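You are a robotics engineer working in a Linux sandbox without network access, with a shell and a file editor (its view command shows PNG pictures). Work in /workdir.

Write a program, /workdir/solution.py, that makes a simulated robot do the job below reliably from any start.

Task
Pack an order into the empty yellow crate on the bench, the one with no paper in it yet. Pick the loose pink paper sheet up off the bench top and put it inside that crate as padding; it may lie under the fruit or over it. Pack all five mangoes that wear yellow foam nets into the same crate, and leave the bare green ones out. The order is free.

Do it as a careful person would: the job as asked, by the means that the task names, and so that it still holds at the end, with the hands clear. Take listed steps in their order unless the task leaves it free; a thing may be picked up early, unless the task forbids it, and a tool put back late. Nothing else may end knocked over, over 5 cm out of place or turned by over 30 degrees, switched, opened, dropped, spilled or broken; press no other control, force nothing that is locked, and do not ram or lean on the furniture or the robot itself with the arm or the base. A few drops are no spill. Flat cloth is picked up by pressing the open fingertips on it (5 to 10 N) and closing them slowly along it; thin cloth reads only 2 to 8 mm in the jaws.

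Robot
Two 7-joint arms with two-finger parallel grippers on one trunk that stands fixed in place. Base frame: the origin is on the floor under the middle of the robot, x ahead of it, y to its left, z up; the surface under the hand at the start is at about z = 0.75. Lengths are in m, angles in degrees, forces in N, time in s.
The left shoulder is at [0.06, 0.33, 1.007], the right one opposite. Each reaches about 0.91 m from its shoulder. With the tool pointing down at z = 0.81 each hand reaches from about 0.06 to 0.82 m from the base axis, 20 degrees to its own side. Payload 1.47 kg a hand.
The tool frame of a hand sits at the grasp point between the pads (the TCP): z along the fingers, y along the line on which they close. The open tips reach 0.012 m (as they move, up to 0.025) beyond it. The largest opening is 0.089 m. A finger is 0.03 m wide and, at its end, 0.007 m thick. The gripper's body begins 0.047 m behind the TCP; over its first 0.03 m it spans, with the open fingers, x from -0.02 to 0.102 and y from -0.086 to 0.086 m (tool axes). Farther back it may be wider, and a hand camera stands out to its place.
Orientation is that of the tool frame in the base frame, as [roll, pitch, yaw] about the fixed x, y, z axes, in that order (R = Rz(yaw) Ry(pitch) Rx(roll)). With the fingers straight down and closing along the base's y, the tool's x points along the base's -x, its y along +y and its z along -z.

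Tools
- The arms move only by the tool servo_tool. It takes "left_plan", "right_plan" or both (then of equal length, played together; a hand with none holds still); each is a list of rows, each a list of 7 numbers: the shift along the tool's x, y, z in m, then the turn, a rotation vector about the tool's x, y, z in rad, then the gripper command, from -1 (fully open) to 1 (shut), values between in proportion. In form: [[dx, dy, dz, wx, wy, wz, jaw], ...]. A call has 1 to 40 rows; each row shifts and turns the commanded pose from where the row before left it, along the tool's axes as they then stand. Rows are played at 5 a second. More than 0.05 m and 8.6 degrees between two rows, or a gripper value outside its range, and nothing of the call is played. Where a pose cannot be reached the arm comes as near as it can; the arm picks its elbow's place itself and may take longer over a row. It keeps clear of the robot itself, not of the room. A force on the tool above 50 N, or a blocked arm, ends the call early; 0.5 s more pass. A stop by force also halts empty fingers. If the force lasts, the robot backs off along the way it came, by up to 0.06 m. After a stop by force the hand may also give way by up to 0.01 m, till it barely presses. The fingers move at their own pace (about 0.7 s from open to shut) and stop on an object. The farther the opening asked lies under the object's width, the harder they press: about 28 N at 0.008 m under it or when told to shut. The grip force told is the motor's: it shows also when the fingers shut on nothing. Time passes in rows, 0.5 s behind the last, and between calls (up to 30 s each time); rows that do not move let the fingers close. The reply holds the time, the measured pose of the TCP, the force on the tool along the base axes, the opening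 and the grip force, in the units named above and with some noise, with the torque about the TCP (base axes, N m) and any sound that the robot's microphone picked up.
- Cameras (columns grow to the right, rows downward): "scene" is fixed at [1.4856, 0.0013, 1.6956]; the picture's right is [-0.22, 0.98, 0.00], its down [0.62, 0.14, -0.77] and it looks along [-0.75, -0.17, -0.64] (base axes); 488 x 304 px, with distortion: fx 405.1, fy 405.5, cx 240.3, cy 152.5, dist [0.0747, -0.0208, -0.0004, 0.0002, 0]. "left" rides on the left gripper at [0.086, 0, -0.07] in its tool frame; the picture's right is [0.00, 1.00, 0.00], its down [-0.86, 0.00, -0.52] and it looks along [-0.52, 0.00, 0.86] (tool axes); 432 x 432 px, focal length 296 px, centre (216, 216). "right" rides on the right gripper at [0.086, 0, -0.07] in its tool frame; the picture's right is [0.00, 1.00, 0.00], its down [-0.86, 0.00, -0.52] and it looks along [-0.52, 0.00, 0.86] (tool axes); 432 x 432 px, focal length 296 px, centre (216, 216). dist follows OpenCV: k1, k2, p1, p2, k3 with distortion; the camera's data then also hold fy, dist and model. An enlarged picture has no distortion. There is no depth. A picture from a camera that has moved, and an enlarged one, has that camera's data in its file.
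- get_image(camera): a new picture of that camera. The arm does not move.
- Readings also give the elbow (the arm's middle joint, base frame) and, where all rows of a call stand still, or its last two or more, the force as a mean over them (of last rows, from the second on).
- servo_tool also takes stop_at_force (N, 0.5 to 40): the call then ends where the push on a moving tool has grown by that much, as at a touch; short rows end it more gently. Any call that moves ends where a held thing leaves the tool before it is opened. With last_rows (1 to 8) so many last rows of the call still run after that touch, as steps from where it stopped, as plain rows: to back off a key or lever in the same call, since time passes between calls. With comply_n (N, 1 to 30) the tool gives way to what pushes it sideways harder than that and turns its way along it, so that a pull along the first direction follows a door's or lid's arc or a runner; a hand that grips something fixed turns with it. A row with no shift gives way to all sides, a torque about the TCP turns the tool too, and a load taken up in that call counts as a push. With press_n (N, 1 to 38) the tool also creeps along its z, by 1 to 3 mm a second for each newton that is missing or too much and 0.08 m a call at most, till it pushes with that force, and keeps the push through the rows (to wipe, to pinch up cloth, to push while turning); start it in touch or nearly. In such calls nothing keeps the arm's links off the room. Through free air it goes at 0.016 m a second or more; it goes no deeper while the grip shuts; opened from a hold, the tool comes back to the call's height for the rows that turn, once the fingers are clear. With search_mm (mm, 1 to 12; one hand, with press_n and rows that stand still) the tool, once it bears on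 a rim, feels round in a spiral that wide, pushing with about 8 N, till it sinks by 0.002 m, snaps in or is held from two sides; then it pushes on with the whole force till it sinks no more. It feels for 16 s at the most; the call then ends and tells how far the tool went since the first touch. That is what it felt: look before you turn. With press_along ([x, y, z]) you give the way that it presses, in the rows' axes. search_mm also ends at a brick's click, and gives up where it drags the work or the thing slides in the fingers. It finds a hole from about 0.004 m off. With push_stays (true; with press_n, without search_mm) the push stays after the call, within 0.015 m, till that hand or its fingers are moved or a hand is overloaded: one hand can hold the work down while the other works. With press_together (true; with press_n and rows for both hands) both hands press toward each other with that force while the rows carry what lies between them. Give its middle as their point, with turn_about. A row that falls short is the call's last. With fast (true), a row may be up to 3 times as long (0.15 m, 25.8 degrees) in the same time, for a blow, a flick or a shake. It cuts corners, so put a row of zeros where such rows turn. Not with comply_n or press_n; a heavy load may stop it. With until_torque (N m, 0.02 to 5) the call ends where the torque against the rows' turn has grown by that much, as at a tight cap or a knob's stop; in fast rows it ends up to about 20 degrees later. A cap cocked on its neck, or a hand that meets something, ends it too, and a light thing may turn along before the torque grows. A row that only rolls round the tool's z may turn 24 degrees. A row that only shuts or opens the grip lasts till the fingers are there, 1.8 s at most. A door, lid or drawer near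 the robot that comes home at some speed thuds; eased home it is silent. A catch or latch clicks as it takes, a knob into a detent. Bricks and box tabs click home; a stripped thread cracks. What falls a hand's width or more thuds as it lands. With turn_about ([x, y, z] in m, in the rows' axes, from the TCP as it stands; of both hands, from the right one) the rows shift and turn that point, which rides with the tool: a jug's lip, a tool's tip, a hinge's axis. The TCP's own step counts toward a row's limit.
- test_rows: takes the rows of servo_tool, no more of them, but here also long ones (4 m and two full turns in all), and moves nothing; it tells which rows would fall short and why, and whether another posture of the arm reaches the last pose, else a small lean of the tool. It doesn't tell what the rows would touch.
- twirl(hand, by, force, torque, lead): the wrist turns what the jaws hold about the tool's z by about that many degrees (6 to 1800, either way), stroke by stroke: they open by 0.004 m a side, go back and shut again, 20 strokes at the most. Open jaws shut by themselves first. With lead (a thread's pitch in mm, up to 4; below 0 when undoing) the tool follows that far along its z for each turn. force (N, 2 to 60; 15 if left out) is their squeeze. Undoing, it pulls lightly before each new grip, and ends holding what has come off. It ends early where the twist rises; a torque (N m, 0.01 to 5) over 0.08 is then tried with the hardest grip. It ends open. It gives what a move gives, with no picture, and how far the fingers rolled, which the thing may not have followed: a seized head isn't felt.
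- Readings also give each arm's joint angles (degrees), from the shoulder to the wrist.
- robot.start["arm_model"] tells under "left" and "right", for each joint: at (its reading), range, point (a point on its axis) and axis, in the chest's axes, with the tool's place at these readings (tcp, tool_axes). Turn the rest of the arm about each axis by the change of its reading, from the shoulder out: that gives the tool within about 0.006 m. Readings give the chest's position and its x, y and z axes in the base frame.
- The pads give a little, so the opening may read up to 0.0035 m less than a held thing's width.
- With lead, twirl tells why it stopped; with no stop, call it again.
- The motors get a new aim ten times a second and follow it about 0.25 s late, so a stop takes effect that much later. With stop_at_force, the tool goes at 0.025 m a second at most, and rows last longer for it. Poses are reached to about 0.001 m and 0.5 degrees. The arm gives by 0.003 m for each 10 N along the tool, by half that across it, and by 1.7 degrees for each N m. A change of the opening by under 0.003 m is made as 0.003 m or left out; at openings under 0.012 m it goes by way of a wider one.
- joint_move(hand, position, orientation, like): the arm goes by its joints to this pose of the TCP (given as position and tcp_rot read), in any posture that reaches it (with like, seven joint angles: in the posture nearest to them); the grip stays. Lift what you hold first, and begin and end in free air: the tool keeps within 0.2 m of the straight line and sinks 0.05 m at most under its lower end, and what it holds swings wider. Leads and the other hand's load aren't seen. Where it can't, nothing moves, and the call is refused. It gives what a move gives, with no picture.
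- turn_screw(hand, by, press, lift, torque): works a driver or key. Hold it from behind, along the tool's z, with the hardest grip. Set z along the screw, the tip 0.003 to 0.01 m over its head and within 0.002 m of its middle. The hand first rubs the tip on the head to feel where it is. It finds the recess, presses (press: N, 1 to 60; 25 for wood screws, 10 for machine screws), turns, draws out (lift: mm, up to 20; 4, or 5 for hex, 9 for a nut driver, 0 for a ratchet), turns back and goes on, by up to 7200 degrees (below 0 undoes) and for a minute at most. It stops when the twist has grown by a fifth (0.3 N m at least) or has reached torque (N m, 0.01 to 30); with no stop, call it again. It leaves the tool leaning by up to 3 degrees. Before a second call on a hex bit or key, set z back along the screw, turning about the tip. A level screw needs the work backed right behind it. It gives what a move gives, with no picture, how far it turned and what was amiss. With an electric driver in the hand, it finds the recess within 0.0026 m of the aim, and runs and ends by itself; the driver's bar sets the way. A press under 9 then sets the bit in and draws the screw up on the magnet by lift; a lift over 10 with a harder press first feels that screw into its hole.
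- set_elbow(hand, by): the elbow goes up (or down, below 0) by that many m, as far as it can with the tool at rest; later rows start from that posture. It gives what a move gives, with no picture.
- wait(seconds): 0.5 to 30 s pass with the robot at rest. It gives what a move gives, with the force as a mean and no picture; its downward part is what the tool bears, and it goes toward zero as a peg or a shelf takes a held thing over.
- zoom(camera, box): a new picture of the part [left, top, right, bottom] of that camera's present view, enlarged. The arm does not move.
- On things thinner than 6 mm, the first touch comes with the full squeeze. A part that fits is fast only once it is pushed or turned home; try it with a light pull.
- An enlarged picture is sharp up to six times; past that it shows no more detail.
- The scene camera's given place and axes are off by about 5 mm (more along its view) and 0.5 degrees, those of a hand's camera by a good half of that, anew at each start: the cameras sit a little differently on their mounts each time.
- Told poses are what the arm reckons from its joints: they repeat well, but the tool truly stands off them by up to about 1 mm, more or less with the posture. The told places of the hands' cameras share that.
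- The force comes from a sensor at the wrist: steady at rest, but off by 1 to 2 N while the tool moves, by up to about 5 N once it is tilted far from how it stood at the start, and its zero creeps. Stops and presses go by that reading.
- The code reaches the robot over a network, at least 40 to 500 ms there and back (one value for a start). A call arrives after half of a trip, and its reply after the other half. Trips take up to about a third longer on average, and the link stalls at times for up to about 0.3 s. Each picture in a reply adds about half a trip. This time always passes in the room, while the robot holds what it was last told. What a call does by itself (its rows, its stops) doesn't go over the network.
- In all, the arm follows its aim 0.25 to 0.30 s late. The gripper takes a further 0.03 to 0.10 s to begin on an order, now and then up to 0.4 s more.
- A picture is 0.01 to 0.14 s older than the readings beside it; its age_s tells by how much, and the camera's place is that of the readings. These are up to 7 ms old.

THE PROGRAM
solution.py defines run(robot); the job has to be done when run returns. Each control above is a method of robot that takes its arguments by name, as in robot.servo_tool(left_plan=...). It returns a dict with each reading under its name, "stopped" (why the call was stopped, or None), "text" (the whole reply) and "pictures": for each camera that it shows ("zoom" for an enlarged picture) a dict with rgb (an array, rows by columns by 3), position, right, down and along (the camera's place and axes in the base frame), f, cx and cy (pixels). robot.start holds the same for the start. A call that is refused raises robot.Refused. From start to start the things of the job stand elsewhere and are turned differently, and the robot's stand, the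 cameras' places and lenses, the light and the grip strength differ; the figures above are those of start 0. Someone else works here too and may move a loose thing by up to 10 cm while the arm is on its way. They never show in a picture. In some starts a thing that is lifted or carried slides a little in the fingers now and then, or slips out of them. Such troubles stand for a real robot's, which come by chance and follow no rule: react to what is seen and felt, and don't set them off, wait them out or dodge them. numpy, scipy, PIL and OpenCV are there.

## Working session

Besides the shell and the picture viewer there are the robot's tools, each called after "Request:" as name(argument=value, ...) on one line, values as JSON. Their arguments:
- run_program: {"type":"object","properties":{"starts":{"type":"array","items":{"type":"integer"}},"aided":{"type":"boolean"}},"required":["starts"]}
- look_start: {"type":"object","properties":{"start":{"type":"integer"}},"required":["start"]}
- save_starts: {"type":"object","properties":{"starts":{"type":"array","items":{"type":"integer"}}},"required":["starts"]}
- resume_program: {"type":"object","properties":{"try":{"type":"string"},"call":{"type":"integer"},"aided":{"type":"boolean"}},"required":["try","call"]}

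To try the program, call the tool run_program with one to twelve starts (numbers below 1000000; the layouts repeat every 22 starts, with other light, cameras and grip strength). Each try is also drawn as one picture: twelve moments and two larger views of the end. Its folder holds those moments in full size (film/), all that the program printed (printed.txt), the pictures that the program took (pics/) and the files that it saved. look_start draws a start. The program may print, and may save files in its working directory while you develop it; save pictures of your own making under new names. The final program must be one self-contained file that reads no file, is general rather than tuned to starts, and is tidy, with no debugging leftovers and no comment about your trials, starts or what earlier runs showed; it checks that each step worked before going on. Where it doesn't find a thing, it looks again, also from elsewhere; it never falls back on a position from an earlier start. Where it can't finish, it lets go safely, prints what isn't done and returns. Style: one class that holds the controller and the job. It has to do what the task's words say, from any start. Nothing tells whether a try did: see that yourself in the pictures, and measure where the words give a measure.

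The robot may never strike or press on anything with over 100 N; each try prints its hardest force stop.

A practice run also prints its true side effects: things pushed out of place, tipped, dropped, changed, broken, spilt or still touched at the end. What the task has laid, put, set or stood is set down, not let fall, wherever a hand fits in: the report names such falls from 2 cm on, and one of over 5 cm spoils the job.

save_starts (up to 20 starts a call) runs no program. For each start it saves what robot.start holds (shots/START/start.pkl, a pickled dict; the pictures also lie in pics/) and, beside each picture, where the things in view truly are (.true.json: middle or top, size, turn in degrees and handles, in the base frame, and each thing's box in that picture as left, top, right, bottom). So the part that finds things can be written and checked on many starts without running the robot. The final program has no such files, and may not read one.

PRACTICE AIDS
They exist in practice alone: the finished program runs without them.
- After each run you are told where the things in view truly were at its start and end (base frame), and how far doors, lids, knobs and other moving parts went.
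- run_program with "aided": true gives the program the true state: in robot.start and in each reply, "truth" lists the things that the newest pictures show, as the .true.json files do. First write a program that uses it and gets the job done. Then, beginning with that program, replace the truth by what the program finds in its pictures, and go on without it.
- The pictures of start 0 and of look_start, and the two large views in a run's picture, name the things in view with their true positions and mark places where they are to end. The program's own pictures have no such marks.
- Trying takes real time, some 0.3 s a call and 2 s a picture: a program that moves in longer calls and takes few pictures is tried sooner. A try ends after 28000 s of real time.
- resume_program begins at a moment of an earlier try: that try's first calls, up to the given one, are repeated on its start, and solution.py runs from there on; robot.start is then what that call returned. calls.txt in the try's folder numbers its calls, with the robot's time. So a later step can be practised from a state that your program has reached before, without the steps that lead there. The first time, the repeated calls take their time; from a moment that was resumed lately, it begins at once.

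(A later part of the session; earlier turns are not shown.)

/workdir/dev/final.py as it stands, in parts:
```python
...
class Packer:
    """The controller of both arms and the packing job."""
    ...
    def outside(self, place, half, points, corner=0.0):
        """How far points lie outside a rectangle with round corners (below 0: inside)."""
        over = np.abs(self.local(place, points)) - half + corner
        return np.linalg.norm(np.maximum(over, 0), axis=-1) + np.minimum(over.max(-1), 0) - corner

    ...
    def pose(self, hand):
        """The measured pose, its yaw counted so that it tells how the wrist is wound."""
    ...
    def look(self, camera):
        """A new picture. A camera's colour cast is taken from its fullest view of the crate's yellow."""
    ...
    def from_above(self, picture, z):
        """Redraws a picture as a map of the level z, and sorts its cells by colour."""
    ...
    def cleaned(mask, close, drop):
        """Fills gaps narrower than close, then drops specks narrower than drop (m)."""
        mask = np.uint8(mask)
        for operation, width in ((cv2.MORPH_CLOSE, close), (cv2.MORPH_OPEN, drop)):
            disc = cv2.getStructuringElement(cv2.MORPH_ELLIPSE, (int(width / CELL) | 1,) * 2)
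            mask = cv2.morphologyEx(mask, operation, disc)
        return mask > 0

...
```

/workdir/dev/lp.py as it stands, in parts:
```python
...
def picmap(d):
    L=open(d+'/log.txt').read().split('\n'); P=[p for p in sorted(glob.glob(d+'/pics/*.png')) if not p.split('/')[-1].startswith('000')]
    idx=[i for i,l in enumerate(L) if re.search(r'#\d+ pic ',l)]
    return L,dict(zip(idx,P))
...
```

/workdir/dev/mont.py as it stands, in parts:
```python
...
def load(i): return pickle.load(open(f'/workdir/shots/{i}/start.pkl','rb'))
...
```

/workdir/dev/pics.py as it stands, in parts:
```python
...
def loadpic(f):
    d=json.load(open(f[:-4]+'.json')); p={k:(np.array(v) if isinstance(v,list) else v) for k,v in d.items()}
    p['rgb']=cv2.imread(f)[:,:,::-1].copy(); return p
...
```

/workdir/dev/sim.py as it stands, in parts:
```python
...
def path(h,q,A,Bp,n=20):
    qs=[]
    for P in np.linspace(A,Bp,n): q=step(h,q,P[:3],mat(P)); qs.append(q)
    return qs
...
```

```bash
cd /workdir; cat dev/sum.py dev/lp.py dev/sheet.py; ls runs/010_start4; cat runs/010_start4/printed.txt; sed -n 1,60p runs/010_start4/log.txt | cut -c1-250
```

```text
import sys,re,glob,numpy as np
for d in sys.argv[1:]:
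    L=open(d+'/log.txt').read().split('\n'); print('=====',d)
    ext=[float(x) for x in re.findall(r'ext ([\d.]+)','\n'.join(L))]
    q={h:np.array([eval(x) for x in re.findall(r' %s \[.* q (\[.*?\])'%h,'\n'.join(L))]) for h in 'lr'}
    F=[float(m[1]) for m in re.findall(r'gap ([\d.]+) ([\d.]+)','\n'.join(L)) if float(m[0])>.04]
    print('ext max',max(ext),'grip max',max(F),'jm',sum('joint_move' in l for l in L))
    for h in 'lr': print(' ',h,q[h][2:].min(0),q[h][2:].max(0))
    hold=[];sd=[];sl=[]
    for i,l in enumerate(L):
        if 'press_n' in l: print('  pinch',[re.search(r'gap \S+ \S+',L[i+k]).group() for k in (1,2,4,5) if 'gap' in L[i+k]])
        if l.startswith('!!') or 'sound' in l or 'left the tool' in l or 'blocked' in l or 'track_crate True' in l or 'still_there False' in l or 'set_down False' in l: print('  ',i,l[:150])
        if l.startswith('<< sight') and 'False]' in l: print('  ',i,l[:150])
        if "'stop_at_force': 4" in l: sd.append((eval(re.search(r'\[.*?\]',L[i+1]).group())[2],eval(re.search(r'F (\[.*?\])',L[i+1]).group(1))[2],'stopped' in l))
        if "'stop_at_force': 6" in l and 'stopped' in l or "'stop_at_force': 8" in l and 'stopped' in l: print('  ',i,l[:100],L[i+1][:90])
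        if l.startswith('<< plan_slot'): sl.append(l.split('hand=')[1][0]+l.split('cost=')[1][:4])
        if l.startswith('<< reach_for_mango'): hold.append(re.search(r'room=(\S+)',l).group(1))
    print('  setdown',sd); print('  slots',sl,'relays',sum(l.startswith('>> set_on_bench') for l in L),'room',hold)
    S=[i for i,l in enumerate(L) if l.startswith('== survey')]; out=[]
    for i in S:
        blk=[]
        for l in L[i+1:]:
            if not l.startswith('      {'): break
            blk.append(l)
        out.append('%d+%d%s'%(sum('netted=True' in l and ' IN' in l for l in blk),sum('netted=True' in l and ' IN' not in l for l in blk),'S' if 'sheet True' in L[i] else ''))
    print('  surveys',out)
import glob,re,sys,subprocess
def picmap(d):
    L=open(d+'/log.txt').read().split('\n'); P=[p for p in sorted(glob.glob(d+'/pics/*.png')) if not p.split('/')[-1].startswith('000')]
    idx=[i for i,l in enumerate(L) if re.search(r'#\d+ pic ',l)]
    return L,dict(zip(idx,P))
def after(M,i,n=1): return [M[k] for k in sorted(M) if k>i][:n]
if __name__=='__main__':
    which=eval(sys.argv[1]); fs=[]
    for d in sys.argv[4:]:
        L,M=picmap(d); idx=[i for i,l in enumerate(L) if l.startswith('>> survey')]
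        for w in which: fs+=after(M,idx[w])
    subprocess.run(['python3','/workdir/dev/sheet.py',sys.argv[2],sys.argv[3]]+fs)
import sys,cv2,numpy as np
# usage: sheet.py cols height files...
cols=int(sys.argv[1]); H=int(sys.argv[2]); ims=[]
for f in sys.argv[3:]:
    im=cv2.imread(f); im=cv2.resize(im,None,fx=H/im.shape[0],fy=H/im.shape[0],interpolation=cv2.INTER_AREA if H<im.shape[0] else cv2.INTER_CUBIC)
    cv2.putText(im,f.split('/')[-1][:-4],(4,16),0,0.5,(255,255,255),1,cv2.LINE_AA); ims.append(im)
rows=[np.hstack(ims[k:k+cols]) for k in range(0,len(ims),cols)]
W=max(r.shape[1] for r in rows)
cv2.imwrite('/workdir/dev/m.png',np.vstack([np.pad(r,((0,0),(0,W-r.shape[1]),(0,0))) for r in rows]))
calls.txt
film
film.png
log.txt
pics
printed.txt
solution.py
Trying again: the sheet wasn't found lying still on the bench.
Trying again: the sheet wasn't found lying still on the bench.
Trying again: the sheet wasn't found lying still on the bench.
Trying again: the sheet wasn't found lying still on the bench.
Not done: the sheet isn't seen lying inside the crate.
>> survey [right]
   #1 joint_move t=1.7   
         l [0.3738, 0.1181, 1.1656] F [0.0, -0.1, 0.4] gap 0.0888 0.0 q [27, -16, 6, 101, 2, 96, -148] ext 0.459
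   #2 servo_tool t=7.4   
         l [0.51, 0.2401, 1.2508] F [-0.2, 0.4, -0.2] gap 0.0888 0.0 q [-4, -18, 14, 97, 0, 75, 10] ext 0.431
         r [0.45, -0.5698, 1.2509] F [0.1, 0.1, 0.0] gap 0.0888 0.1 q [22, -18, -45, 88, -4, 85, -25] 
   #3 pic left
   #4 pic right
   #5 pic scene
   #6 servo_tool t=11.7   
         r [0.6122, -0.1083, 1.2506] F [0.2, 0.6, 0.6] gap 0.0888 0.1 q [30, 1, -2, 84, -19, 61, 32] 
   #7 pic right
   #8 servo_tool t=15.9   
         r [0.4502, -0.5696, 1.2499] F [0.2, 0.3, -0.2] gap 0.0888 0.0 q [21, -19, -45, 89, -4, 84, -25] 
   #9 pic scene
   #10 pic left
   #11 pic right
== survey crate [ 0.795 -0.1    0.   ] scene [ 0.796 -0.1    0.302] sheet False 
      {place=[  0.391   0.195 173.163] netted=True whole=True quality=1.803}
      {place=[ 0.737  0.331 92.102] netted=True whole=True quality=1.803}
      {place=[  0.52   -0.429 177.989] netted=True whole=True quality=1.798}
      {place=[  0.344  -0.669 120.645] netted=True whole=True quality=1.782}
      {place=[ 0.386  0.329 51.426] netted=True whole=True quality=1.771}
      {place=[  0.955  -0.484 168.399] netted=False whole=True quality=1.401}
      {place=[  0.748  -0.738 166.922] netted=False whole=False quality=1.366}
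      {place=[  0.752  -0.842 172.575] netted=False whole=False quality=1.269}
>> pack_sheet []
<< find_sheet {place=[ 0.441 -0.101  0.796] half=[0.154 0.224]}
   #12 servo_tool t=20.6   
         l [0.4366, 0.0534, 0.9745] F [0.0, -0.3, 0.4] gap 0.0888 0.0 q [15, -1, 21, 116, 0, 64, -53] ext 0.418
         r [0.4433, -0.2539, 0.9754] F [0.3, -0.1, 0.2] gap 0.0888 0.2 q [45, -18, -31, 131, -10, 65, -71] 
   #13 pic left
   #14 pic right
<< find_sheet {place=[ 0.441 -0.103  0.971] half=[0.149 0.224]}
   #15 servo_tool t=23.7   
         l [0.4377, 0.0515, 0.7855] F [0.3, -0.2, 0.2] gap 0.0888 0.0 q [17, 18, 19, 128, -10, 35, -45] ext 0.391
         r [0.4425, -0.2576, 0.7844] F [0.2, 0.1, 0.0] gap 0.0888 0.1 q [44, 7, -33, 146, 7, 29, -85] 
   #16 pic left
   #17 pic right
   #18 pic scene
<< sheet_still_there False
   #19 servo_tool t=26.4   
         l [0.4377, 0.0522, 0.9742] F [-0.3, 0.3, -0.3] gap 0.0888 0.2 q [14, 0, 22, 116, 0, 64, -53] ext 0.418
         r [0.4439, -0.2565, 0.9746] F [-0.1, -0.2, -0.6] gap 0.0888 0.1 q [47, -18, -33, 131, -11, 65, -71] 
   #20 pic left
   #21 pic right
<< find_sheet {place=[ 0.442 -0.103  0.895] half=[0.149 0.224]}
   #22 servo_tool t=29.4   
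         l [0.4393, 0.0493, 0.7852] F [-0.1, -0.2, 0.8] gap 0.0888 0.0 q [17, 19, 19, 128, -11, 35, -45] ext 0.391
         r [0.4442, -0.2572, 0.7856] F [0.2, -0.1, 0.2] gap 0.0888 0.2 q [47, 7, -35, 145, 8, 30, -86] 
   #23 pic left
   #24 pic right
   #25 pic scene
<< sheet_still_there False
   #26 servo_tool t=32.3   
         l [0.4395, 0.0509, 0.9751] F [-0.4, -0.1, 0.0] gap 0.0888 0.0 q [14, 0, 22, 116, 0, 64, -53] ext 0.417
         r [0.443, -0.2562, 0.9756] F [0.2, 0.0, -0.2] gap 0.0888 0.0 q [48, -19, -34, 132, -12, 65, -70] 
   #27 pic left
   #28 pic right
<< find_sheet {place=[ 0.441 -0.102  0.947] half=[0.149 0.225]}
```

```bash
cd /workdir; cat dev/pics.py; cat > dev/t4.py <<'E'
import sys,re,numpy as np,cv2
sys.path.insert(0,'/workdir/dev')
from pics import loadpic
from lp import picmap,after
import final as F
from types import SimpleNamespace as NS
class R: start={}
out=[]
for d in sys.argv[1:]:
    L,M=picmap(d)
    k=F.Packer(R())
    class RR:
        def get_image(s,camera): return {'pictures':{camera:s.p}}
    k.robot=RR()
    i=[i for i,l in enumerate(L) if 'sheet_still_there' in l][0]
    fs=[l for l in L[:i] if l.startswith('<< find_sheet')][-1]
    nums=[np.array(x.split(),float) for x in re.findall(r'\[(.*?)\]',fs)]
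    for j in sorted(M):
        if j<i:
            k.robot.p=loadpic(M[j]); cam=L[j].split()[-1]; p=k.look(cam); last=(p,)
    print(k.cast)
    beyond=k.outside(nums[0],nums[1],F.GRID)
    row=[]
    for j,slack in zip([j for j in sorted(M) if j<i][-3:],(.015,.015,.025)):
        k.robot.p=loadpic(M[j]); cam=L[j].split()[-1]; p=k.look(cam)
        a=k.from_above(p,F.BENCH)
        w1=a.pink&(beyond>slack)&(beyond<.15); w2=a.wood&(beyond<-slack)
        print(d,cam,k.cleaned(w1,.003,.01).sum()*F.CELL**2,k.cleaned(w2,.003,.01).sum()*F.CELL**2)
        im=np.zeros(beyond.shape+(3,),np.uint8); im[a.seen]=50; im[a.pink]=(180,100,255); im[a.wood]=(80,140,170); im[w1]=(0,0,255); im[w2]=(0,255,0); im[np.abs(beyond)<.0015]=255
        row+= [cv2.resize(im[:260,220:500][::-1,::-1],(300,300)), cv2.resize(cv2.imread(M[j]),(300,300))]
    out.append(np.hstack(row))
cv2.imwrite('dev/m.png',np.vstack(out))
E
python3 dev/t4.py runs/010_start4 runs/010_start23
```

```text
import json,glob,cv2,numpy as np
def loadpic(f):
    d=json.load(open(f[:-4]+'.json')); p={k:(np.array(v) if isinstance(v,list) else v) for k,v in d.items()}
    p['rgb']=cv2.imread(f)[:,:,::-1].copy(); return p
def runpics(run):
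    return [(f,loadpic(f)) for f in sorted(glob.glob(run+'/pics/*.png'))]
def proj(p,X):
    d=np.asarray(X,float)-p['position']; z=d@p['along']; x=d@p['right']/z; y=d@p['down']/z
    if 'dist' in p:
        k1,k2,p1,p2,k3=p['dist']; r=x*x+y*y; g=1+k1*r+k2*r*r+k3*r**3
        x,y=x*g+2*p1*x*y+p2*(r+2*x*x),y*g+p1*(r+2*y*y)+2*p2*x*y
    return np.stack([p['cx']+p['f']*x,p['cy']+p.get('fy',p['f'])*y],-1)
{'left': (np.int64(20084), np.float32(-0.04863754)), 'right': (np.int64(60619), np.float32(-0.014513284)), 'scene': (np.int64(19267), np.float32(-0.04093294))}
runs/010_start4 left 0.0 0.0
runs/010_start4 right 0.0 0.0
runs/010_start4 scene 0.0 0.0028875000000000003
{'left': (np.int64(17673), np.float32(0.007292807)), 'right': (np.int64(60422), np.float32(0.05204633)), 'scene': (np.int64(13301), np.float32(0.0))}
runs/010_start23 left 0.0 0.0
runs/010_start23 right 0.0 0.0
runs/010_start23 scene 0.0 0.00211875
```

View /workdir/dev/m.png

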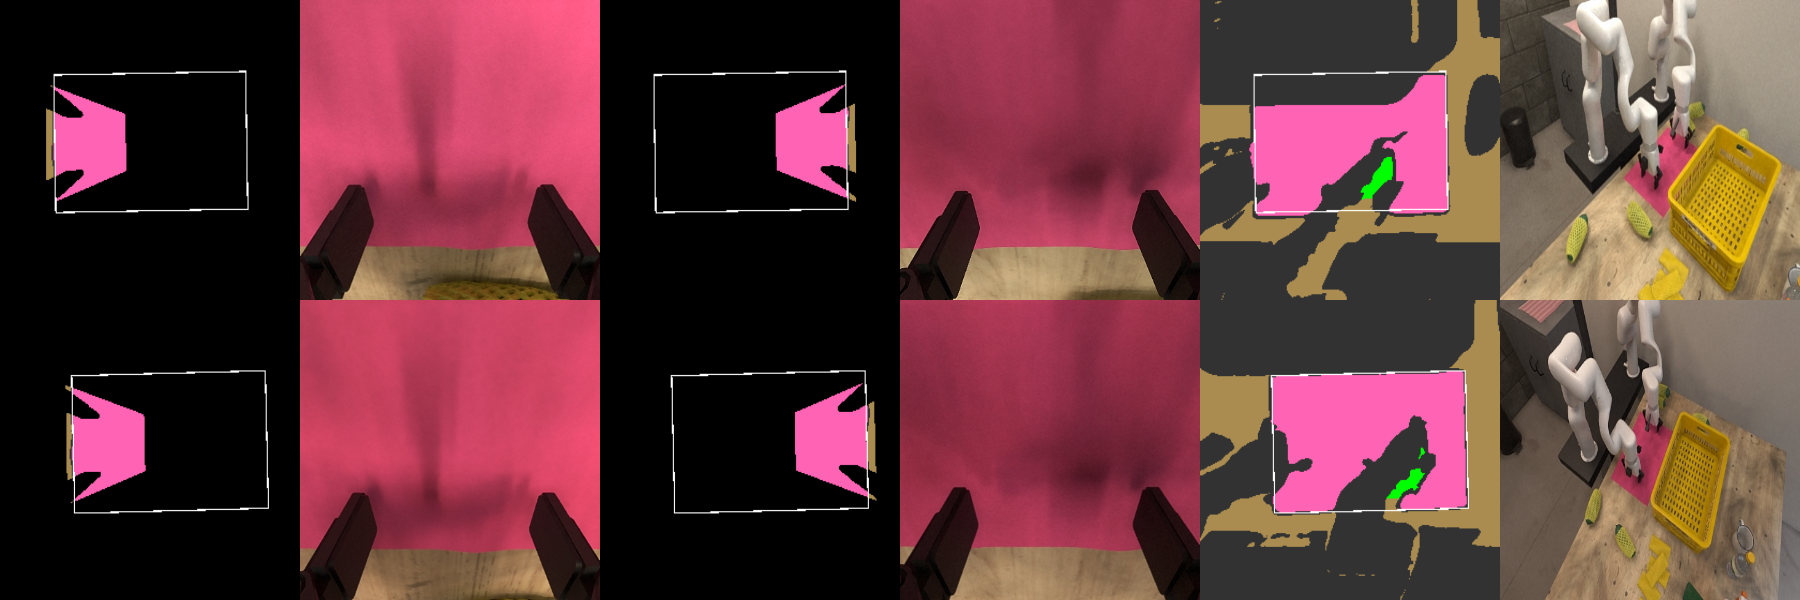

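```bash
cd /workdir; cat > dev/gr.py <<'E'
import sys,re
for d in sys.argv[1:]:
    L=open(d+'/log.txt').read().split('\n'); print('=====',d)
    for i,l in enumerate(L):
        if l.startswith('<< reach_for_mango'):
            s=''
            pl=re.search(r'place=(\[.*?\])',l).group(1); pose=re.search(r'pose=(\[.*?\])',l).group(1)
            j=i+1; st=''
            while j<len(L) and not L[j].startswith('>> survey') and not L[j].startswith('<< set_down'):
                m=re.search(r'gap (\S+) (\S+)',L[j])
                if '#' in L[j] and 'left the tool' in L[j]: st='!'
                if 'stop_at_force' in L[j]: st+='g'
                if L[j].startswith('<< plan_slot'): s+=' | '
                if m: s+=' %s%.1f/%s'%(st,float(m[1])*1000,m[2]); st=''
                j+=1
            print(i,re.search(r'hand=(\w)',l)[1],' '.join(pose.split()[-2:]),s)
E
python3 dev/gr.py runs/010_start{2,3,4,5,6,7,8,22,23,31,32} | cut -c1-230
```

```text
===== runs/010_start2
108 l 9.999 -0.133]  77.4/0.1 73.6/0.2 71.0/1.5 69.4/3.7 67.5/10.4 |  67.2/10.0 67.2/10.2 67.2/9.6 67.2/10.2 67.2/9.5 g67.2/9.9 80.0/0.2 80.0/0.0
169 r 9.997 -0.256]  76.8/0.0 73.9/0.3 71.7/1.6 67.8/9.0 |  67.5/8.1 67.5/9.2 67.5/8.0 67.5/8.0 g67.5/8.3 g67.5/8.1 80.3/0.1 80.3/0.1
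229 l 9.962 -0.873]  76.8/0.1 73.9/0.1 71.0/0.1 67.8/0.6 66.6/2.5 63.7/11.1 |  63.4/10.9 63.4/10.7 63.4/10.8 63.4/11.0 g63.7/11.0 77.1/0.0 77.1/0.2
294 l 19.769 3.033]  76.8/0.2 73.9/0.2 71.0/0.8 68.8/2.1 65.6/9.7 |  65.6/9.7 65.6/10.1 65.6/10.1 65.6/9.4 g65.6/9.7 79.4/0.2 79.4/0.1
357 r 9.665 2.568]  76.8/0.0 73.9/0.1 71.0/0.2 68.8/3.4 66.6/9.5 |  66.6/8.7 65.9/9.3 66.6/8.9 66.6/9.0 g66.6/9.4 80.0/0.0 80.0/0.1
417 r 1.297 -9.916]  76.8/0.0 73.9/0.1 70.7/0.0 67.8/0.1 65.3/1.3 62.7/4.9 61.4/9.5 |  61.1/9.1 61.1/9.0 61.4/8.4 61.4/9.0 61.4/8.7 g61.1/9.3 73.9/0.0 73.9/0.0
===== runs/010_start3
107 l 9.935 -1.137]  76.8/0.4 74.4/0.8 71.6/0.3 68.0/0.7 66.0/4.1 64.4/8.8 |  64.0/7.5 64.0/7.8 64.0/8.1 64.4/8.5 g64.0/7.7
217 r 9.998 -0.205]  77.6/0.0 74.4/0.0 70.5/0.1 68.0/1.3 65.7/3.3 63.6/9.6 |  63.6/9.1 63.6/9.3 63.6/8.8 63.6/9.2 63.6/8.6 g63.6/9.1 77.2/0.2 77.2/0.0
282 l 9.19 ]  77.2/1.0 74.4/0.2 69.2/14.8 |  !71.6/1.2 71.2/0.2
326 l 5.06 ]  77.2/0.3 74.4/0.3 71.6/0.4 68.8/2.2 66.4/8.6 |  66.4/8.3 66.4/8.7 66.4/8.1 66.4/8.1 66.4/8.2 g66.0/8.3 g66.4/8.1 g66.4/7.9 g66.4/7.7 80.0/0.1 80.0/0.1
393 r 9.992 -0.401]  76.8/0.1 74.0/0.0 70.9/0.0 69.2/2.0 66.0/9.2 |  66.0/8.5 66.0/9.5 66.0/9.5 66.0/9.0 g66.0/9.1 g66.0/10.1 66.0/9.6
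===== runs/010_start4
459 l -1.36 ]  76.8/0.0 74.0/0.2 71.2/0.5 68.4/0.8 !65.3/0.1 !62.4/0.1 60.7/0.0 56.9/6.4 55.6/12.6 |  55.6/12.5 55.6/12.7 55.6/12.9 55.6/12.4 g55.6/12.4 68.4/0.0 67.9/0.1
527 l 6.381 7.699]  76.8/0.0 74.0/0.2 71.6/1.5 !68.4/2.8 65.5/11.4 |  65.3/9.9 65.3/9.8 65.3/9.9 65.3/9.5 65.3/10.0 g65.3/9.7 78.8/0.2 78.8/0.0
592 r 9.998 -0.197]  76.8/0.1 74.0/0.0 71.2/0.1 67.9/3.6 65.5/9.9 |  65.5/9.6 65.5/9.4 65.5/9.6 65.5/9.3 g65.5/9.9 79.2/0.1 79.2/0.0
652 l 5.15 -9.923]  76.8/0.0 74.0/0.0 70.8/0.0 67.9/3.8 66.0/10.0 |  66.0/9.5 66.0/9.2 66.0/9.0 66.0/9.4 66.0/9.3 66.0/8.7 g65.5/8.8 78.5/0.0 78.5/0.0
717 r 9.998 0.223]  76.8/0.1 74.0/0.4 71.2/0.8 68.4/3.6 65.5/10.7 |  65.5/9.8 65.5/9.5 65.5/9.4 65.5/9.7 65.5/9.8 g65.5/10.8 78.5/0.5 78.5/0.0
781 r 4.751 -8.799]  76.8/0.0 74.0/0.1 70.8/0.1 67.9/0.1 63.6/2.7 61.9/7.4 60.0/11.5 |  59.5/11.5 59.5/11.7 60.0/11.6 60.0/11.6 59.5/11.5 g59.5/11.8 72.5/0.1 72.5/0.1
847 r 9.999 -0.126]  77.5/0.0 74.4/0.0 70.8/0.4 !68.8/0.8 66.5/6.9 65.3/12.2 |  64.8/12.4 64.8/12.1 64.8/12.3 64.8/12.3 g64.8/13.0 77.5/0.0 77.5/0.1
===== runs/010_start5
134 l 9.999 -0.109]  76.8/0.1 73.6/0.1 70.8/0.0 67.9/0.3 65.5/3.9 63.6/10.6 |  63.6/9.9 63.6/9.9 63.6/9.7 63.1/9.5 g63.6/9.9 g63.1/10.0 g63.6/9.6 77.2/0.1 77.2/0.0
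202 l 8.393 5.437]  76.8/0.1 74.0/0.1 71.2/1.2 69.1/4.7 67.2/11.4 |  67.2/11.5 67.2/10.7 67.2/10.1 67.2/11.2 67.2/10.7 g67.2/11.1 80.0/0.0 80.0/0.1
263 r 9.999 0.152]  76.8/0.0 74.0/0.9 !71.6/2.9 67.9/7.5 67.2/13.2 |  66.8/12.0 66.8/12.1 66.8/12.1 66.8/12.8 g66.8/12.4 80.4/0.1 80.4/0.1
323 l 1.036 -9.946]  76.8/0.0 74.0/0.0 71.2/0.3 68.8/3.1 66.0/10.8 |  66.0/8.8 66.0/8.7 66.0/9.2 66.0/8.7 66.0/8.7 g66.0/8.3 g66.0/8.5 78.8/0.1 78.8/0.0
386 r 9.993 0.368]  77.5/0.0 74.4/0.1 70.8/0.2 68.8/3.1 66.0/9.9 |  66.0/9.0 66.0/8.8 66.0/8.5 66.0/9.3 66.0/9.0 g66.0/8.9 g66.0/9.0 g66.0/8.4 78.8/0.0 78.8/0.0
452 r -2.013 -9.795]  76.8/0.0 73.6/0.0 70.8/0.0 67.6/0.0 65.3/1.1 63.1/4.7 61.2/11.5 |  61.2/10.6 61.2/10.7 61.2/10.9 61.2/10.1 61.2/10.7 g61.2/10.8 g61.2/11.2 74.8/0.1 74.8/0.0
520 r 0.506 -9.987]  76.8/0.0 73.6/0.1 70.8/0.6 68.4/4.5 66.8/8.6 |  66.8/8.1 66.8/8.1 66.8/8.3 66.8/8.3 66.8/7.5 g66.8/8.3 g66.8/7.8 g66.8/8.4 80.4/0.0 80.4/0.0
===== runs/010_start6
110 l 3.918 -9.201]  76.8/0.1 73.9/0.0 70.8/0.0 68.0/0.7 66.4/3.1 63.6/9.2 |  63.6/8.9 63.6/9.6 63.6/8.9 63.6/9.4 g63.6/9.5 76.3/0.1 76.3/0.2
176 l 1.697 9.855]  77.7/0.0 74.4/0.0 !71.3/0.0 69.3/2.5 66.9/8.9 |  66.9/9.2 66.9/8.9 66.9/9.0 66.9/9.0 66.9/8.6 g66.9/9.4 g66.9/9.4 80.3/0.0 80.3/0.1
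244 l 12.831 9.239]  77.7/0.0 74.4/0.1 71.5/0.4 68.9/1.8 66.0/9.5 |  66.0/8.0 66.0/8.5 66.0/8.8 66.0/8.6 66.0/8.6 66.0/8.5 g66.0/8.8 79.6/0.1 79.6/0.1
313 r 9.994 -0.335]  76.8/0.0 73.7/0.0 70.8/0.3 68.9/3.4 66.4/8.1 64.9/12.4 |  64.5/10.7 64.5/11.7 64.5/11.2 64.5/11.7 g64.9/10.9 78.1/0.1 78.1/0.1
378 r 9.494 3.141]  76.8/0.0 73.9/0.0 71.3/0.1 68.4/0.1 64.9/0.5 63.1/4.5 61.6/10.1 |  61.2/10.0 61.2/10.2 61.2/9.6 61.2/9.8 61.2/9.4 61.2/10.2 61.2/10.3 61.2/10.1 g61.2/9.6 74.8/0.0 74.8/0.0
453 r 4.98 -0.449]  76.8/0.0 73.9/0.3 71.3/0.0 69.3/2.2 66.4/8.8 |  66.4/8.6 66.4/8.6 66.4/8.2 66.4/8.6 66.4/8.8 g66.0/8.7 g66.4/8.9 80.1/0.1 80.1/0.1
===== runs/010_start7
123 l 9.973 0.736]  77.6/0.0 73.6/0.1 70.8/0.1 68.0/0.1 !65.2/0.0 !62.4/3.2 60.1/11.5 |  59.6/11.3 59.6/11.0 59.6/11.1 59.6/11.1 59.6/10.9 g60.1/11.3 g60.1/11.8 73.6/0.1 73.6/0.0
192 l 5.984 -8.012]  77.6/0.0 74.3/0.1 70.8/0.8 68.0/3.8 65.9/10.6 |  65.9/9.3 65.9/9.6 65.9/9.3 65.9/9.0 g65.9/9.8 79.7/0.8 79.7/0.1
256 l 4.506 -2.167]  77.6/0.0 74.1/0.3 71.3/2.3 68.5/8.3 66.4/14.2 |  65.9/13.9 65.9/13.5 65.9/13.4 65.9/14.1 65.9/14.4 g65.9/14.3 79.7/0.1 79.7/0.1
321 r -9.76 ]  77.6/0.1 73.6/0.5 70.8/0.4 68.0/0.1 65.2/0.9 !63.6/0.1 60.3/8.1 59.2/14.8 |  59.2/15.0 59.2/14.6 59.2/14.8 59.2/15.2 59.2/14.4 g59.2/14.7 72.4/0.0 72.4/0.1
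391 r -10. ]  77.6/0.7 74.1/0.3 71.3/0.6 !68.5/2.5 65.2/7.6 63.1/16.2 |  62.9/14.0 62.9/13.5 62.9/14.2 62.9/13.9 62.9/13.6 g62.9/14.0 76.4/0.0 76.4/0.2
===== runs/010_start8
106 l 10. 0.005]  77.6/0.0 74.8/0.1 71.2/2.0 68.0/8.1 67.2/11.0 |  67.2/10.4 67.2/10.7 67.2/11.1 67.2/10.5 g67.2/10.5 g67.2/10.7 80.8/0.1 80.8/0.1
171 l 9.998 -0.186]  76.8/0.1 73.6/0.1 70.8/0.1 68.0/0.8 66.0/2.6 63.6/9.5 |  63.6/9.1 63.6/9.1 63.6/8.8 63.6/9.2 63.6/9.1 g63.6/9.3 76.4/0.0 76.4/0.0
233 r -0.18 ]  76.8/0.1 74.0/0.1 70.8/0.5 68.0/1.1 66.4/3.0 63.6/9.4 |  63.6/8.5 63.6/8.6 63.6/8.2 63.6/8.4 g63.6/8.3 g63.6/8.0 76.4/0.1 76.4/0.0
297 l 20.615 -0.125]  76.8/0.1 74.0/0.0 71.2/0.3 69.2/2.1 66.0/10.6 |  66.0/10.1 66.0/9.9 66.0/9.8 66.0/9.4 66.0/9.9 g66.0/9.9 79.6/0.1 79.6/0.0
357 r 10. -0.031]  77.6/0.0 73.6/0.0 70.8/0.4 68.8/2.7 66.4/9.1 |  66.0/9.2 66.0/8.9 66.0/8.6 66.0/8.6 g66.0/9.1 79.6/0.1 79.6/0.1
419 r 8.134 -5.818]  77.6/0.2 73.6/0.0 70.8/0.1 68.0/0.5 65.2/1.4 63.2/4.3 61.6/9.0 |  61.6/9.3 61.6/9.5 61.6/9.5 61.6/9.4 61.6/9.2 g61.6/8.5 g61.6/9.8 75.2/0.0 75.2/0.1
487 r 4.864 -1.159]  76.8/0.0 74.0/0.1 71.2/0.1 69.2/2.2 66.4/9.8 |  66.0/9.3 66.0/8.8 66.0/9.0 66.0/8.9 66.0/8.8 g66.0/9.3 78.8/0.1 78.8/0.0
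===== runs/010_start22
106 l 9.991 -0.417]  77.5/0.1 74.0/0.8 71.2/0.4 68.3/0.5 65.6/3.6 63.6/11.4 |  63.6/9.7 63.6/10.5 63.6/10.2 63.6/10.6 g63.6/10.3 77.2/0.0 77.2/0.1
172 l 4.791 1.432]  77.2/0.7 74.5/0.5 !71.2/0.6 69.2/4.3 67.7/9.9 |  67.2/10.4 67.2/10.1 67.2/9.5 67.2/9.4 67.2/10.3 g67.2/9.5 g67.2/9.8 80.1/0.4 80.1/0.2
238 l -0.375 -9.993]  76.8/0.1 74.0/0.0 70.7/0.2 68.9/1.8 65.6/10.7 |  65.6/11.0 65.6/10.8 65.6/10.7 65.6/10.3 g65.6/10.8 79.2/0.0 79.2/0.0
302 r 8.84 -4.675]  76.8/0.1 74.0/0.2 71.2/0.7 67.7/11.7 |  68.9/1.9 !68.0/0.1
348 r 9.062 -4.229]  76.8/0.1 74.0/0.1 70.7/0.1 68.0/0.0 65.3/1.4 63.2/4.7 61.5/10.4 |  61.2/10.3 61.2/10.4 61.2/10.5 61.2/10.2 61.2/10.1 g61.2/10.4 74.0/0.2 74.0/0.1
416 r 9.948 -1.015]  76.8/0.1 74.0/0.0 71.2/0.4 69.2/4.5 67.2/9.4 |  66.8/9.2 66.8/9.8 67.2/9.1 67.2/9.5 66.8/8.6 g66.8/9.4 g66.8/9.1 79.6/0.1 79.6/0.0
===== runs/010_start23
461 l 9.964 -0.851]  77.1/0.4 74.4/0.8 71.1/0.3 68.4/2.8 66.0/9.4 |  66.0/9.0 66.0/9.3 66.0/9.0 66.0/9.2 g66.0/8.7 g66.0/8.6 80.1/0.4 79.5/0.1
524 l 9.935 1.137]  77.7/0.0 73.5/0.0 70.8/0.1 68.1/0.3 65.7/4.6 63.9/8.7 |  63.6/8.7 63.6/8.9 63.6/8.3 63.9/9.1 63.9/8.7 g63.9/8.9 76.5/0.0 76.5/0.0
591 l 9.998 -0.206]  77.7/0.0 73.5/0.2 71.1/1.3 69.3/4.8 67.5/11.8 |  67.2/10.5 67.2/10.0 66.9/10.3 66.9/10.2 66.9/10.5 g66.9/10.3 g66.9/9.9 g66.9/10.3 79.5/0.0 79.5/0.0
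655 r 9.999 -0.111]  76.8/0.1 74.1/1.0 71.7/1.0 69.3/3.3 66.9/11.9 |  66.3/11.1 66.3/11.7 66.3/11.4 66.3/11.2 g66.3/11.1 80.1/0.3 80.1/0.0
715 r 9.702 -2.421]  76.8/0.2 74.1/0.1 70.8/0.1 68.1/0.7 65.1/0.5 63.3/4.7 61.2/11.4 |  61.2/11.2 61.2/11.0 61.2/11.0 61.2/10.9 g61.2/10.1 74.7/0.0 74.7/0.0
779 r -9.57 ]  76.8/0.6 74.1/0.9 71.1/0.5 67.5/11.4 |  !68.7/2.0 68.1/0.0
===== runs/010_start31
106 l 9.993 0.367]  76.9/0.1 74.3/0.8 80.5/0.3 69.7/4.0 67.7/9.1 |  67.7/9.0 67.7/8.8 67.7/9.2 67.7/9.1 g67.7/9.1 81.2/0.1 81.2/0.1
165 l 9.977 0.675]  76.9/0.1 74.0/0.0 71.3/0.8 68.4/0.5 66.1/3.4 63.5/9.2 |  63.5/8.9 63.5/9.0 63.5/8.9 63.5/9.1 g63.5/9.5 76.3/0.0 76.3/0.0
228 l 3.394 -14.611]  76.9/0.0 74.0/0.1 71.6/0.9 69.7/3.3 67.7/9.1 |  67.1/9.2 67.1/9.4 67.1/9.6 67.1/9.1 67.1/9.2 g67.1/9.3 79.9/0.1 79.9/0.0
294 r 9.976 -0.692]  76.9/0.1 74.0/0.1 71.6/0.7 69.7/5.0 68.0/8.1 67.1/11.6 |  66.8/10.5 66.8/10.4 66.8/10.3 66.8/10.8 g66.8/10.7 80.8/0.3 80.5/0.1
358 r 6.34 -7.734]  76.9/0.0 74.0/0.0 71.3/0.4 68.4/0.3 65.2/1.3 63.2/4.2 61.6/8.8 |  61.6/8.2 61.6/8.6 61.6/8.3 61.6/8.6 61.6/8.2 61.6/7.6 g61.6/8.4 74.3/0.1 74.3/0.1
428 r 7.32 6.813]  76.9/0.1 74.3/0.2 71.6/0.4 69.1/3.3 66.8/9.0 |  66.4/7.8 66.4/8.8 66.4/8.2 66.4/7.9 66.4/7.8 66.4/8.4 66.8/7.8 66.8/7.9 g66.4/8.2 79.2/0.2 79.2/0.1
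===== runs/010_start32
110 l 9.605 -2.782]  76.9/0.1 74.0/0.3 71.3/0.3 68.4/0.7 !65.5/2.3 62.8/10.3 |  62.8/10.5 62.8/10.6 62.8/10.8 62.8/10.2 62.8/10.0 g62.8/11.1 76.3/0.0 76.3/0.0
176 l -0.466 -9.989]  77.2/0.6 74.3/0.7 70.7/0.3 68.0/3.8 66.4/8.5 |  66.1/7.7 66.1/8.2 66.1/7.1 66.1/8.3 66.1/8.6 g66.1/8.4 79.6/0.0 79.6/0.0
237 r 9.975 -0.703]  76.9/0.1 73.6/0.0 70.7/0.1 68.8/1.9 66.1/11.0 |  65.5/10.2 65.5/9.9 65.5/10.2 65.5/10.2 g65.5/10.3 78.5/0.0 78.5/0.0
299 l -8.77 ]  76.9/0.2 74.0/0.2 !71.6/1.2 69.1/5.2 67.7/10.8 |  67.7/9.6 67.7/9.6 67.7/10.1 67.7/9.9 67.7/9.5 67.7/9.8 g67.7/9.9 81.5/1.0 81.2/0.1
362 r -0.96 ]  76.9/0.1 74.0/0.8 !71.3/0.4 69.7/3.4 67.1/12.6 |  66.8/12.2 66.8/12.7 66.8/11.9 66.8/11.9 g66.8/12.4 g66.8/12.4 g66.8/12.4 g66.8/12.1 80.5/0.0 80.5/0.0
428 r 0.425 -9.991]  76.9/0.1 74.0/0.9 71.3/0.3 68.4/3.1 66.4/10.7 |  66.1/10.1 66.1/9.7 66.1/10.7 66.1/10.0 g66.1/10.5 g66.1/10.5 78.8/0.1 78.8/0.2
492 r 8.609 5.089]  76.9/0.0 73.6/0.0 70.7/0.0 67.7/0.1 65.2/0.6 62.8/5.6 61.2/10.4 |  61.2/10.4 61.2/10.5 61.2/10.5 61.2/10.3 61.2/10.5 61.2/10.5 g61.2/10.1 g61.2/10.6 74.9/0.1 74.9/0.2
```

```bash
cd /workdir; p(){ echo "--- $1"; sed -n "$2p" runs/010_start$1/log.txt | cut -c1-200 | sed 's/ q \[.*//' | paste -sd' ' | sed 's/   #/\n#/g' | sed 's/  */ /g'; }; p 4 458,480; p 3 281,296; p 31 105,120; p 23 778,795; p 22 301,317; p 7 320,340
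```

```text
--- 4

#219 servo_tool t=235.3 {'stop_at_force': 6} l [0.3859, 0.1953, 0.7811] F [-0.4, -0.2, -0.1] gap 0.0888 0.0 << reach_for_mango [{place=[ 0.386 0.196 172.184] netted=True whole=True quality=1.765}, {hand=left pose=[ 0.386 0.196 0.781 -7.816 9.907 -1.36 ] pitch=10.000 room=0.018 reachable=True cost=0.00 
#220 servo_tool t=236.6 l [0.3858, 0.1955, 0.7811] F [-0.5, -0.3, -0.2] gap 0.0768 0.0 
#221 servo_tool t=237.7 l [0.3858, 0.1955, 0.7811] F [-0.5, -0.3, -0.1] gap 0.074 0.2 
#222 servo_tool t=238.8 l [0.3859, 0.1956, 0.7811] F [0.0, 0.4, 0.0] gap 0.0712 0.5 
#223 servo_tool t=239.9 l [0.3859, 0.1957, 0.7812] F [-0.2, 0.4, 0.0] gap 0.0684 0.8 
#224 servo_tool t=241.4 stopped in row 2 (left hand): the held thing left the tool; the commanded pose is now the measured one l [0.3862, 0.1957, 0.7807] F [0.1, -0.2, -0.2] gap 0.0653 0.1 
#225 servo_tool t=243.1 stopped in row 2 (left hand): the held thing left the tool; the commanded pose is now the measured one l [0.3865, 0.1954, 0.7803] F [-0.3, -0.1, -0.2] gap 0.0624 0.1 
#226 servo_tool t=244.4 l [0.3866, 0.1953, 0.7802] F [-0.2, -0.2, -0.3] gap 0.0607 0.0 
#227 servo_tool t=246.5 l [0.3867, 0.1952, 0.7802] F [-0.1, -0.4, -0.2] gap 0.0569 6.4 
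#228 servo_tool t=247.8 l [0.3868, 0.1952, 0.7804] F [-0.1, 0.0, 0.5] gap 0.0556 12.6 << plan_slot {hand=left pose=[ 0.733 0.025 0.792 -45. 12.728 -12.728] cost=1.461} 
#229 servo_tool t=251.2 
--- 3

#117 servo_tool t=261.0 {'stop_at_force': 6} l [0.3906, 0.3342, 0.7812] F [-0.2, -0.2, 0.1] gap 0.0888 0.1 << reach_for_mango [{place=[ 0.391 0.334 66.777] netted=True whole=True quality=1.762}, {hand=left pose=[ 0.391 0.334 0.781 66.777 3.943 9.19 ] pitch=10.000 room=0.027 reachable=True cost=0.013}] 
#118 servo_tool t=262.6 l [0.3909, 0.3341, 0.7815] F [0.8, -1.1, 0.4] gap 0.0772 1.0 
#119 servo_tool t=264.0 l [0.3898, 0.334, 0.7803] F [0.0, -0.2, 0.1] gap 0.0744 0.2 
#120 servo_tool t=265.4 l [0.3902, 0.3337, 0.7813] F [-3.2, -0.6, 5.3] gap 0.0692 14.8 << plan_slot {hand=left pose=[ 0.831 0.034 0.792 -71.705 30.949 -17.152] cost=246.850} 
#121 servo_tool t=267.0 stopped in row 1 (left hand): the held thing left the tool; the commanded pose is now the measured one l [0.3896, 0.3317, 0.7911] F [-0.3, -1.5, -1.4] gap 0.0716 1.2 !! pack_mango RuntimeError('the left hand fell short (stopped in row 1 (left hand): the held thing left the tool; the commanded pose is now the measured one)') 
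#122 servo_tool t=269.6 l [0.3891, 0.3317, 0.9757] F [0.0, -0.6, 0.1] gap 0.0712 0.2 >> survey [left]
--- 31

#43 servo_tool t=91.9 {'stop_at_force': 6} l [0.3825, 0.2952, 0.7816] F [-0.1, -0.1, 0.3] gap 0.0887 0.0 << reach_for_mango [{place=[ 0.383 0.296 -177.896] netted=True whole=True quality=1.734}, {hand=left pose=[0.383 0.296 0.781 2.104 9.993 0.367] pitch=10.000 room=0.027 reachable=True cost=0.004}] 
#44 servo_tool t=93.3 l [0.3825, 0.2952, 0.7817] F [-0.2, -0.3, 0.2] gap 0.0769 0.1 
#45 servo_tool t=94.5 l [0.3826, 0.2955, 0.7819] F [0.3, 1.0, 0.8] gap 0.0743 0.8 
#46 servo_tool t=96.0 l [0.3824, 0.2953, 0.7814] F [0.0, -0.4, 0.2] gap 0.0805 0.3 
#47 servo_tool t=97.1 l [0.3825, 0.2955, 0.7815] F [0.3, -0.6, 1.0] gap 0.0697 4.0 
#48 servo_tool t=98.5 l [0.3825, 0.2955, 0.7819] F [-0.1, 0.0, 1.8] gap 0.0677 9.1 << plan_slot {hand=left pose=[ 0.716 0.023 0.792 -46.34 12.691 -1.712] cost=1.344} 
#49 servo_tool t=103.8 l [0.3675, 0.2967, 0.8643] F [-0.1, -0.1, -3.6] gap 0.0677 9.0
--- 23

#355 servo_tool t=432.6 {'stop_at_force': 6} r [0.2832, -0.5458, 0.7805] F [-1.1, -0.2, 0.6] gap 0.0888 0.0 << reach_for_mango [{place=[ 0.283 -0.546 106.868] netted=True whole=True quality=1.759}, {hand=right pose=[ 0.283 -0.546 0.781 -73.132 2.902 -9.57 ] pitch=10.000 room=0.027 reachable=True co 
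#356 servo_tool t=433.8 r [0.2831, -0.5449, 0.7814] F [0.4, 0.1, 0.9] gap 0.0768 0.6 
#357 servo_tool t=434.8 r [0.2823, -0.5453, 0.7813] F [-0.1, 0.1, 0.7] gap 0.0741 0.9 
#358 servo_tool t=435.7 r [0.2824, -0.5452, 0.7813] F [-0.1, -0.3, 0.6] gap 0.0711 0.5 
#359 servo_tool t=436.7 r [0.2824, -0.5451, 0.7815] F [-3.2, 2.8, 10.8] gap 0.0675 11.4 << plan_slot {hand=right pose=[ 0.864 -0.202 0.792 22.429 31.428 12.972] cost=2.963} 
#360 servo_tool t=438.2 stopped in row 1 (right hand): the held thing left the tool; the commanded pose is now the measured one r [0.2826, -0.5437, 0.7913] F [-0.2, -0.8, -1.6] gap 0.0687 2.0 !! pack_mango RuntimeError('the right hand fell short (stopped in row 1 (right hand): the held thing left the tool; the commanded pose is now the measured one)') 
#361 servo_tool t=440.4 r [0.2821, -0.5434, 0.9749] F [-0.6, -0.2, 0.7] gap 0.0681 0.0 >> survey [right]
--- 22

#126 servo_tool t=248.2 {'stop_at_force': 6} r [0.5496, -0.51, 0.7809] F [-0.1, 0.0, -0.1] gap 0.0887 0.1 << reach_for_mango [{place=[ 0.549 -0.509 152.126] netted=True whole=True quality=1.778}, {hand=right pose=[ 0.549 -0.509 0.781 -27.874 8.84 -4.675] pitch=10.000 room=0.027 reachable=True co 
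#127 servo_tool t=249.5 r [0.5496, -0.5099, 0.781] F [0.1, 0.0, -0.3] gap 0.0768 0.1 
#128 servo_tool t=250.6 r [0.5497, -0.5097, 0.7811] F [-0.1, 0.0, -0.5] gap 0.074 0.2 
#129 servo_tool t=251.8 r [0.5497, -0.5093, 0.781] F [0.4, 1.0, -0.1] gap 0.0712 0.7 
#130 servo_tool t=253.1 r [0.5494, -0.5096, 0.7814] F [-1.0, 0.1, 2.8] gap 0.0677 11.7 << plan_slot {hand=right pose=[ 0.836 -0.222 0.792 22.118 24.087 9.789] cost=1.983} 
#131 servo_tool t=256.2 r [0.5362, -0.5023, 0.8646] F [0.0, 0.1, -3.8] gap 0.0689 1.9 
#132 servo_tool t=257.8 stopped in row 4 (right hand): the held thing left the tool; the commanded pose is now the measured one r [0.5354, -0.5028, 0.9732] F [-0.1, 0.1, -0.6] gap 0.068 0.1 !! pack_mango RuntimeError('the mango slipped out of the fingers')
--- 7

#135 servo_tool t=233.7 {'stop_at_force': 6} r [0.3743, -0.4823, 0.78] F [-0.4, -1.7, 0.3] gap 0.0888 0.1 << reach_for_mango [{place=[ 0.374 -0.483 77.422] netted=True whole=True quality=1.758}, {hand=right pose=[ 0.374 -0.483 0.781 -102.578 -2.178 -9.76 ] pitch=10.000 room=0.027 reachable=True 
#136 servo_tool t=234.9 r [0.3747, -0.4816, 0.7803] F [-0.1, -0.9, 0.1] gap 0.0776 0.1 
#137 servo_tool t=235.9 r [0.3745, -0.4816, 0.7802] F [-0.9, -0.8, 0.1] gap 0.0736 0.5 
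#138 servo_tool t=236.9 r [0.3744, -0.4816, 0.7803] F [-0.8, -0.8, 0.4] gap 0.0708 0.4 
#139 servo_tool t=237.9 r [0.3747, -0.4823, 0.7802] F [-0.9, -0.4, 0.3] gap 0.068 0.1 
#140 servo_tool t=238.9 r [0.3747, -0.4823, 0.7802] F [-0.6, -0.7, 0.5] gap 0.0652 0.9 
#141 servo_tool t=240.5 stopped in row 2 (right hand): the held thing left the tool; the commanded pose is now the measured one r [0.3752, -0.4824, 0.7797] F [-0.2, -0.9, 0.1] gap 0.0636 0.1 
#142 servo_tool t=242.2 r [0.3753, -0.4822, 0.7802] F [-0.2, -1.0, 0.5] gap 0.0603 8.1 
#143 servo_tool t=243.8 r [0.3749, -0.4819, 0.7804] F [-1.6, -0.3, 3.1] gap 0.0592 14.8 << plan_slot {hand=right pose=[ 0.809 -0.171 0.792 22.399 24.038 9.908] cost=1.930} 
#144 servo_tool t=246.6 
```

```bash
cd /workdir; grep -n "" runs/010_start22/calls.txt | sed -n '1,6p;120,140p' | cut -c1-160; ls runs/010_start22/film | head -20; python3 - <<'E'
import pickle
s=pickle.load(open('/workdir/shots/0/start.pkl','rb')); print(s.keys()); print(s['text'][:1500])
E
```

```text
1:1 5.8 s servo_tool
2:2 6.0 s get_image
3:3 6.3 s get_image
4:4 6.7 s get_image
5:5 11.1 s servo_tool
6:6 11.3 s get_image
120:120 238.8 s joint_move
121:121 241.2 s servo_tool
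122:122 241.4 s get_image
123:123 243.3 s servo_tool
124:124 243.5 s get_image
125:125 244.6 s servo_tool
126:126 248.2 s servo_tool
127:127 249.5 s servo_tool
128:128 250.6 s servo_tool
129:129 251.8 s servo_tool
130:130 253.1 s servo_tool
131:131 256.2 s servo_tool
132:132 257.8 s servo_tool
133:133 261.4 s servo_tool
134:134 261.6 s get_image
135:135 265.5 s servo_tool
136:136 265.8 s get_image
137:137 266.1 s get_image
138:138 266.6 s get_image
139:139 269.4 s servo_tool
140:140 269.6 s get_image
00_0s.png
01_17s.png
02_51s.png
03_79s.png
04_103s.png
05_125s.png
06_164s.png
07_200s.png
08_236s.png
09_280s.png
10_348s.png
11_371s.png
dict_keys(['stopped', 'text', 'time', 'left_position', 'left_tcp_rot', 'left_contact_force', 'left_ft_torque', 'left_finger_gap', 'left_grasp_force', 'left_joint angles', 'left_elbow', 'right_position', 'right_tcp_rot', 'right_contact_force', 'right_ft_torque', 'right_finger_gap', 'right_grasp_force', 'right_joint angles', 'right_elbow', 'chest position', 'chest axes', 'pictures', 'arm_model'])
time: 0.0
left_position: [0.3808, 0.0913, 1.1189]
left_tcp_rot: [180.0, 0.0, 179.9]
left_contact_force: [0.0, 0.0, 0.0]
left_ft_torque: [0.0, 0.0, 0.0]
left_finger_gap: 0.0887
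left_grasp_force: 0.0
left_joint angles: [55.9, -15.1, -16.1, 107.0, -4.1, 87.6, -139.5]
left_elbow: [0.057, 0.3609, 1.303]
right_position: [0.3339, -0.2033, 1.1517]
right_tcp_rot: [-179.9, 0.0, -179.8]
right_contact_force: [0.0, 0.0, 0.0]
right_ft_torque: [0.0, 0.0, 0.0]
right_finger_gap: 0.0887
right_grasp_force: 0.0
right_joint angles: [67.5, -36.7, -26.0, 114.2, -15.4, 99.3, -136.6]
right_elbow: [0.029, -0.4649, 1.2699]
chest position: [-0.0002, -0.0, 1.007]
chest axes: [[1.0, -0.0002, 0.0], [0.0002, 1.0, 0.0], [0.0, 0.0, 1.0]]
```

```bash
cd /workdir; cat > solution.py <<'E'
import numpy as np
OPEN=0.0887
def run(robot):
    h='right'
    def j(*ws):
        r=robot.servo_tool(**{h+'_plan':[[0,0,0,0,0,0,1-2*w/OPEN] for w in ws]}); return r
    def f(r): return '%s%.1f/%.1f(%.0f)'%('!' if r['stopped'] else '',r[h+'_finger_gap']*1e3,r[h+'_grasp_force'],np.linalg.norm(r[h+'_contact_force']))
    for rep in range(2):
      for w in np.arange(73,60.9,-1):
        j(0.082,0.082)
        s=[f(j(w/1e3))]+[f(robot.wait(seconds=0.5)) for _ in range(3)]
        print(w,*s)
    for rep in range(8):
        j(0.082,0.082); s=[]
        for w in np.arange(77-0.4*rep,62,-3.1): s.append(f(j(w/1e3,w/1e3)))
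        print('steps',*s)
    j(0.085,0.085)
E
```

```text
(no output)
```

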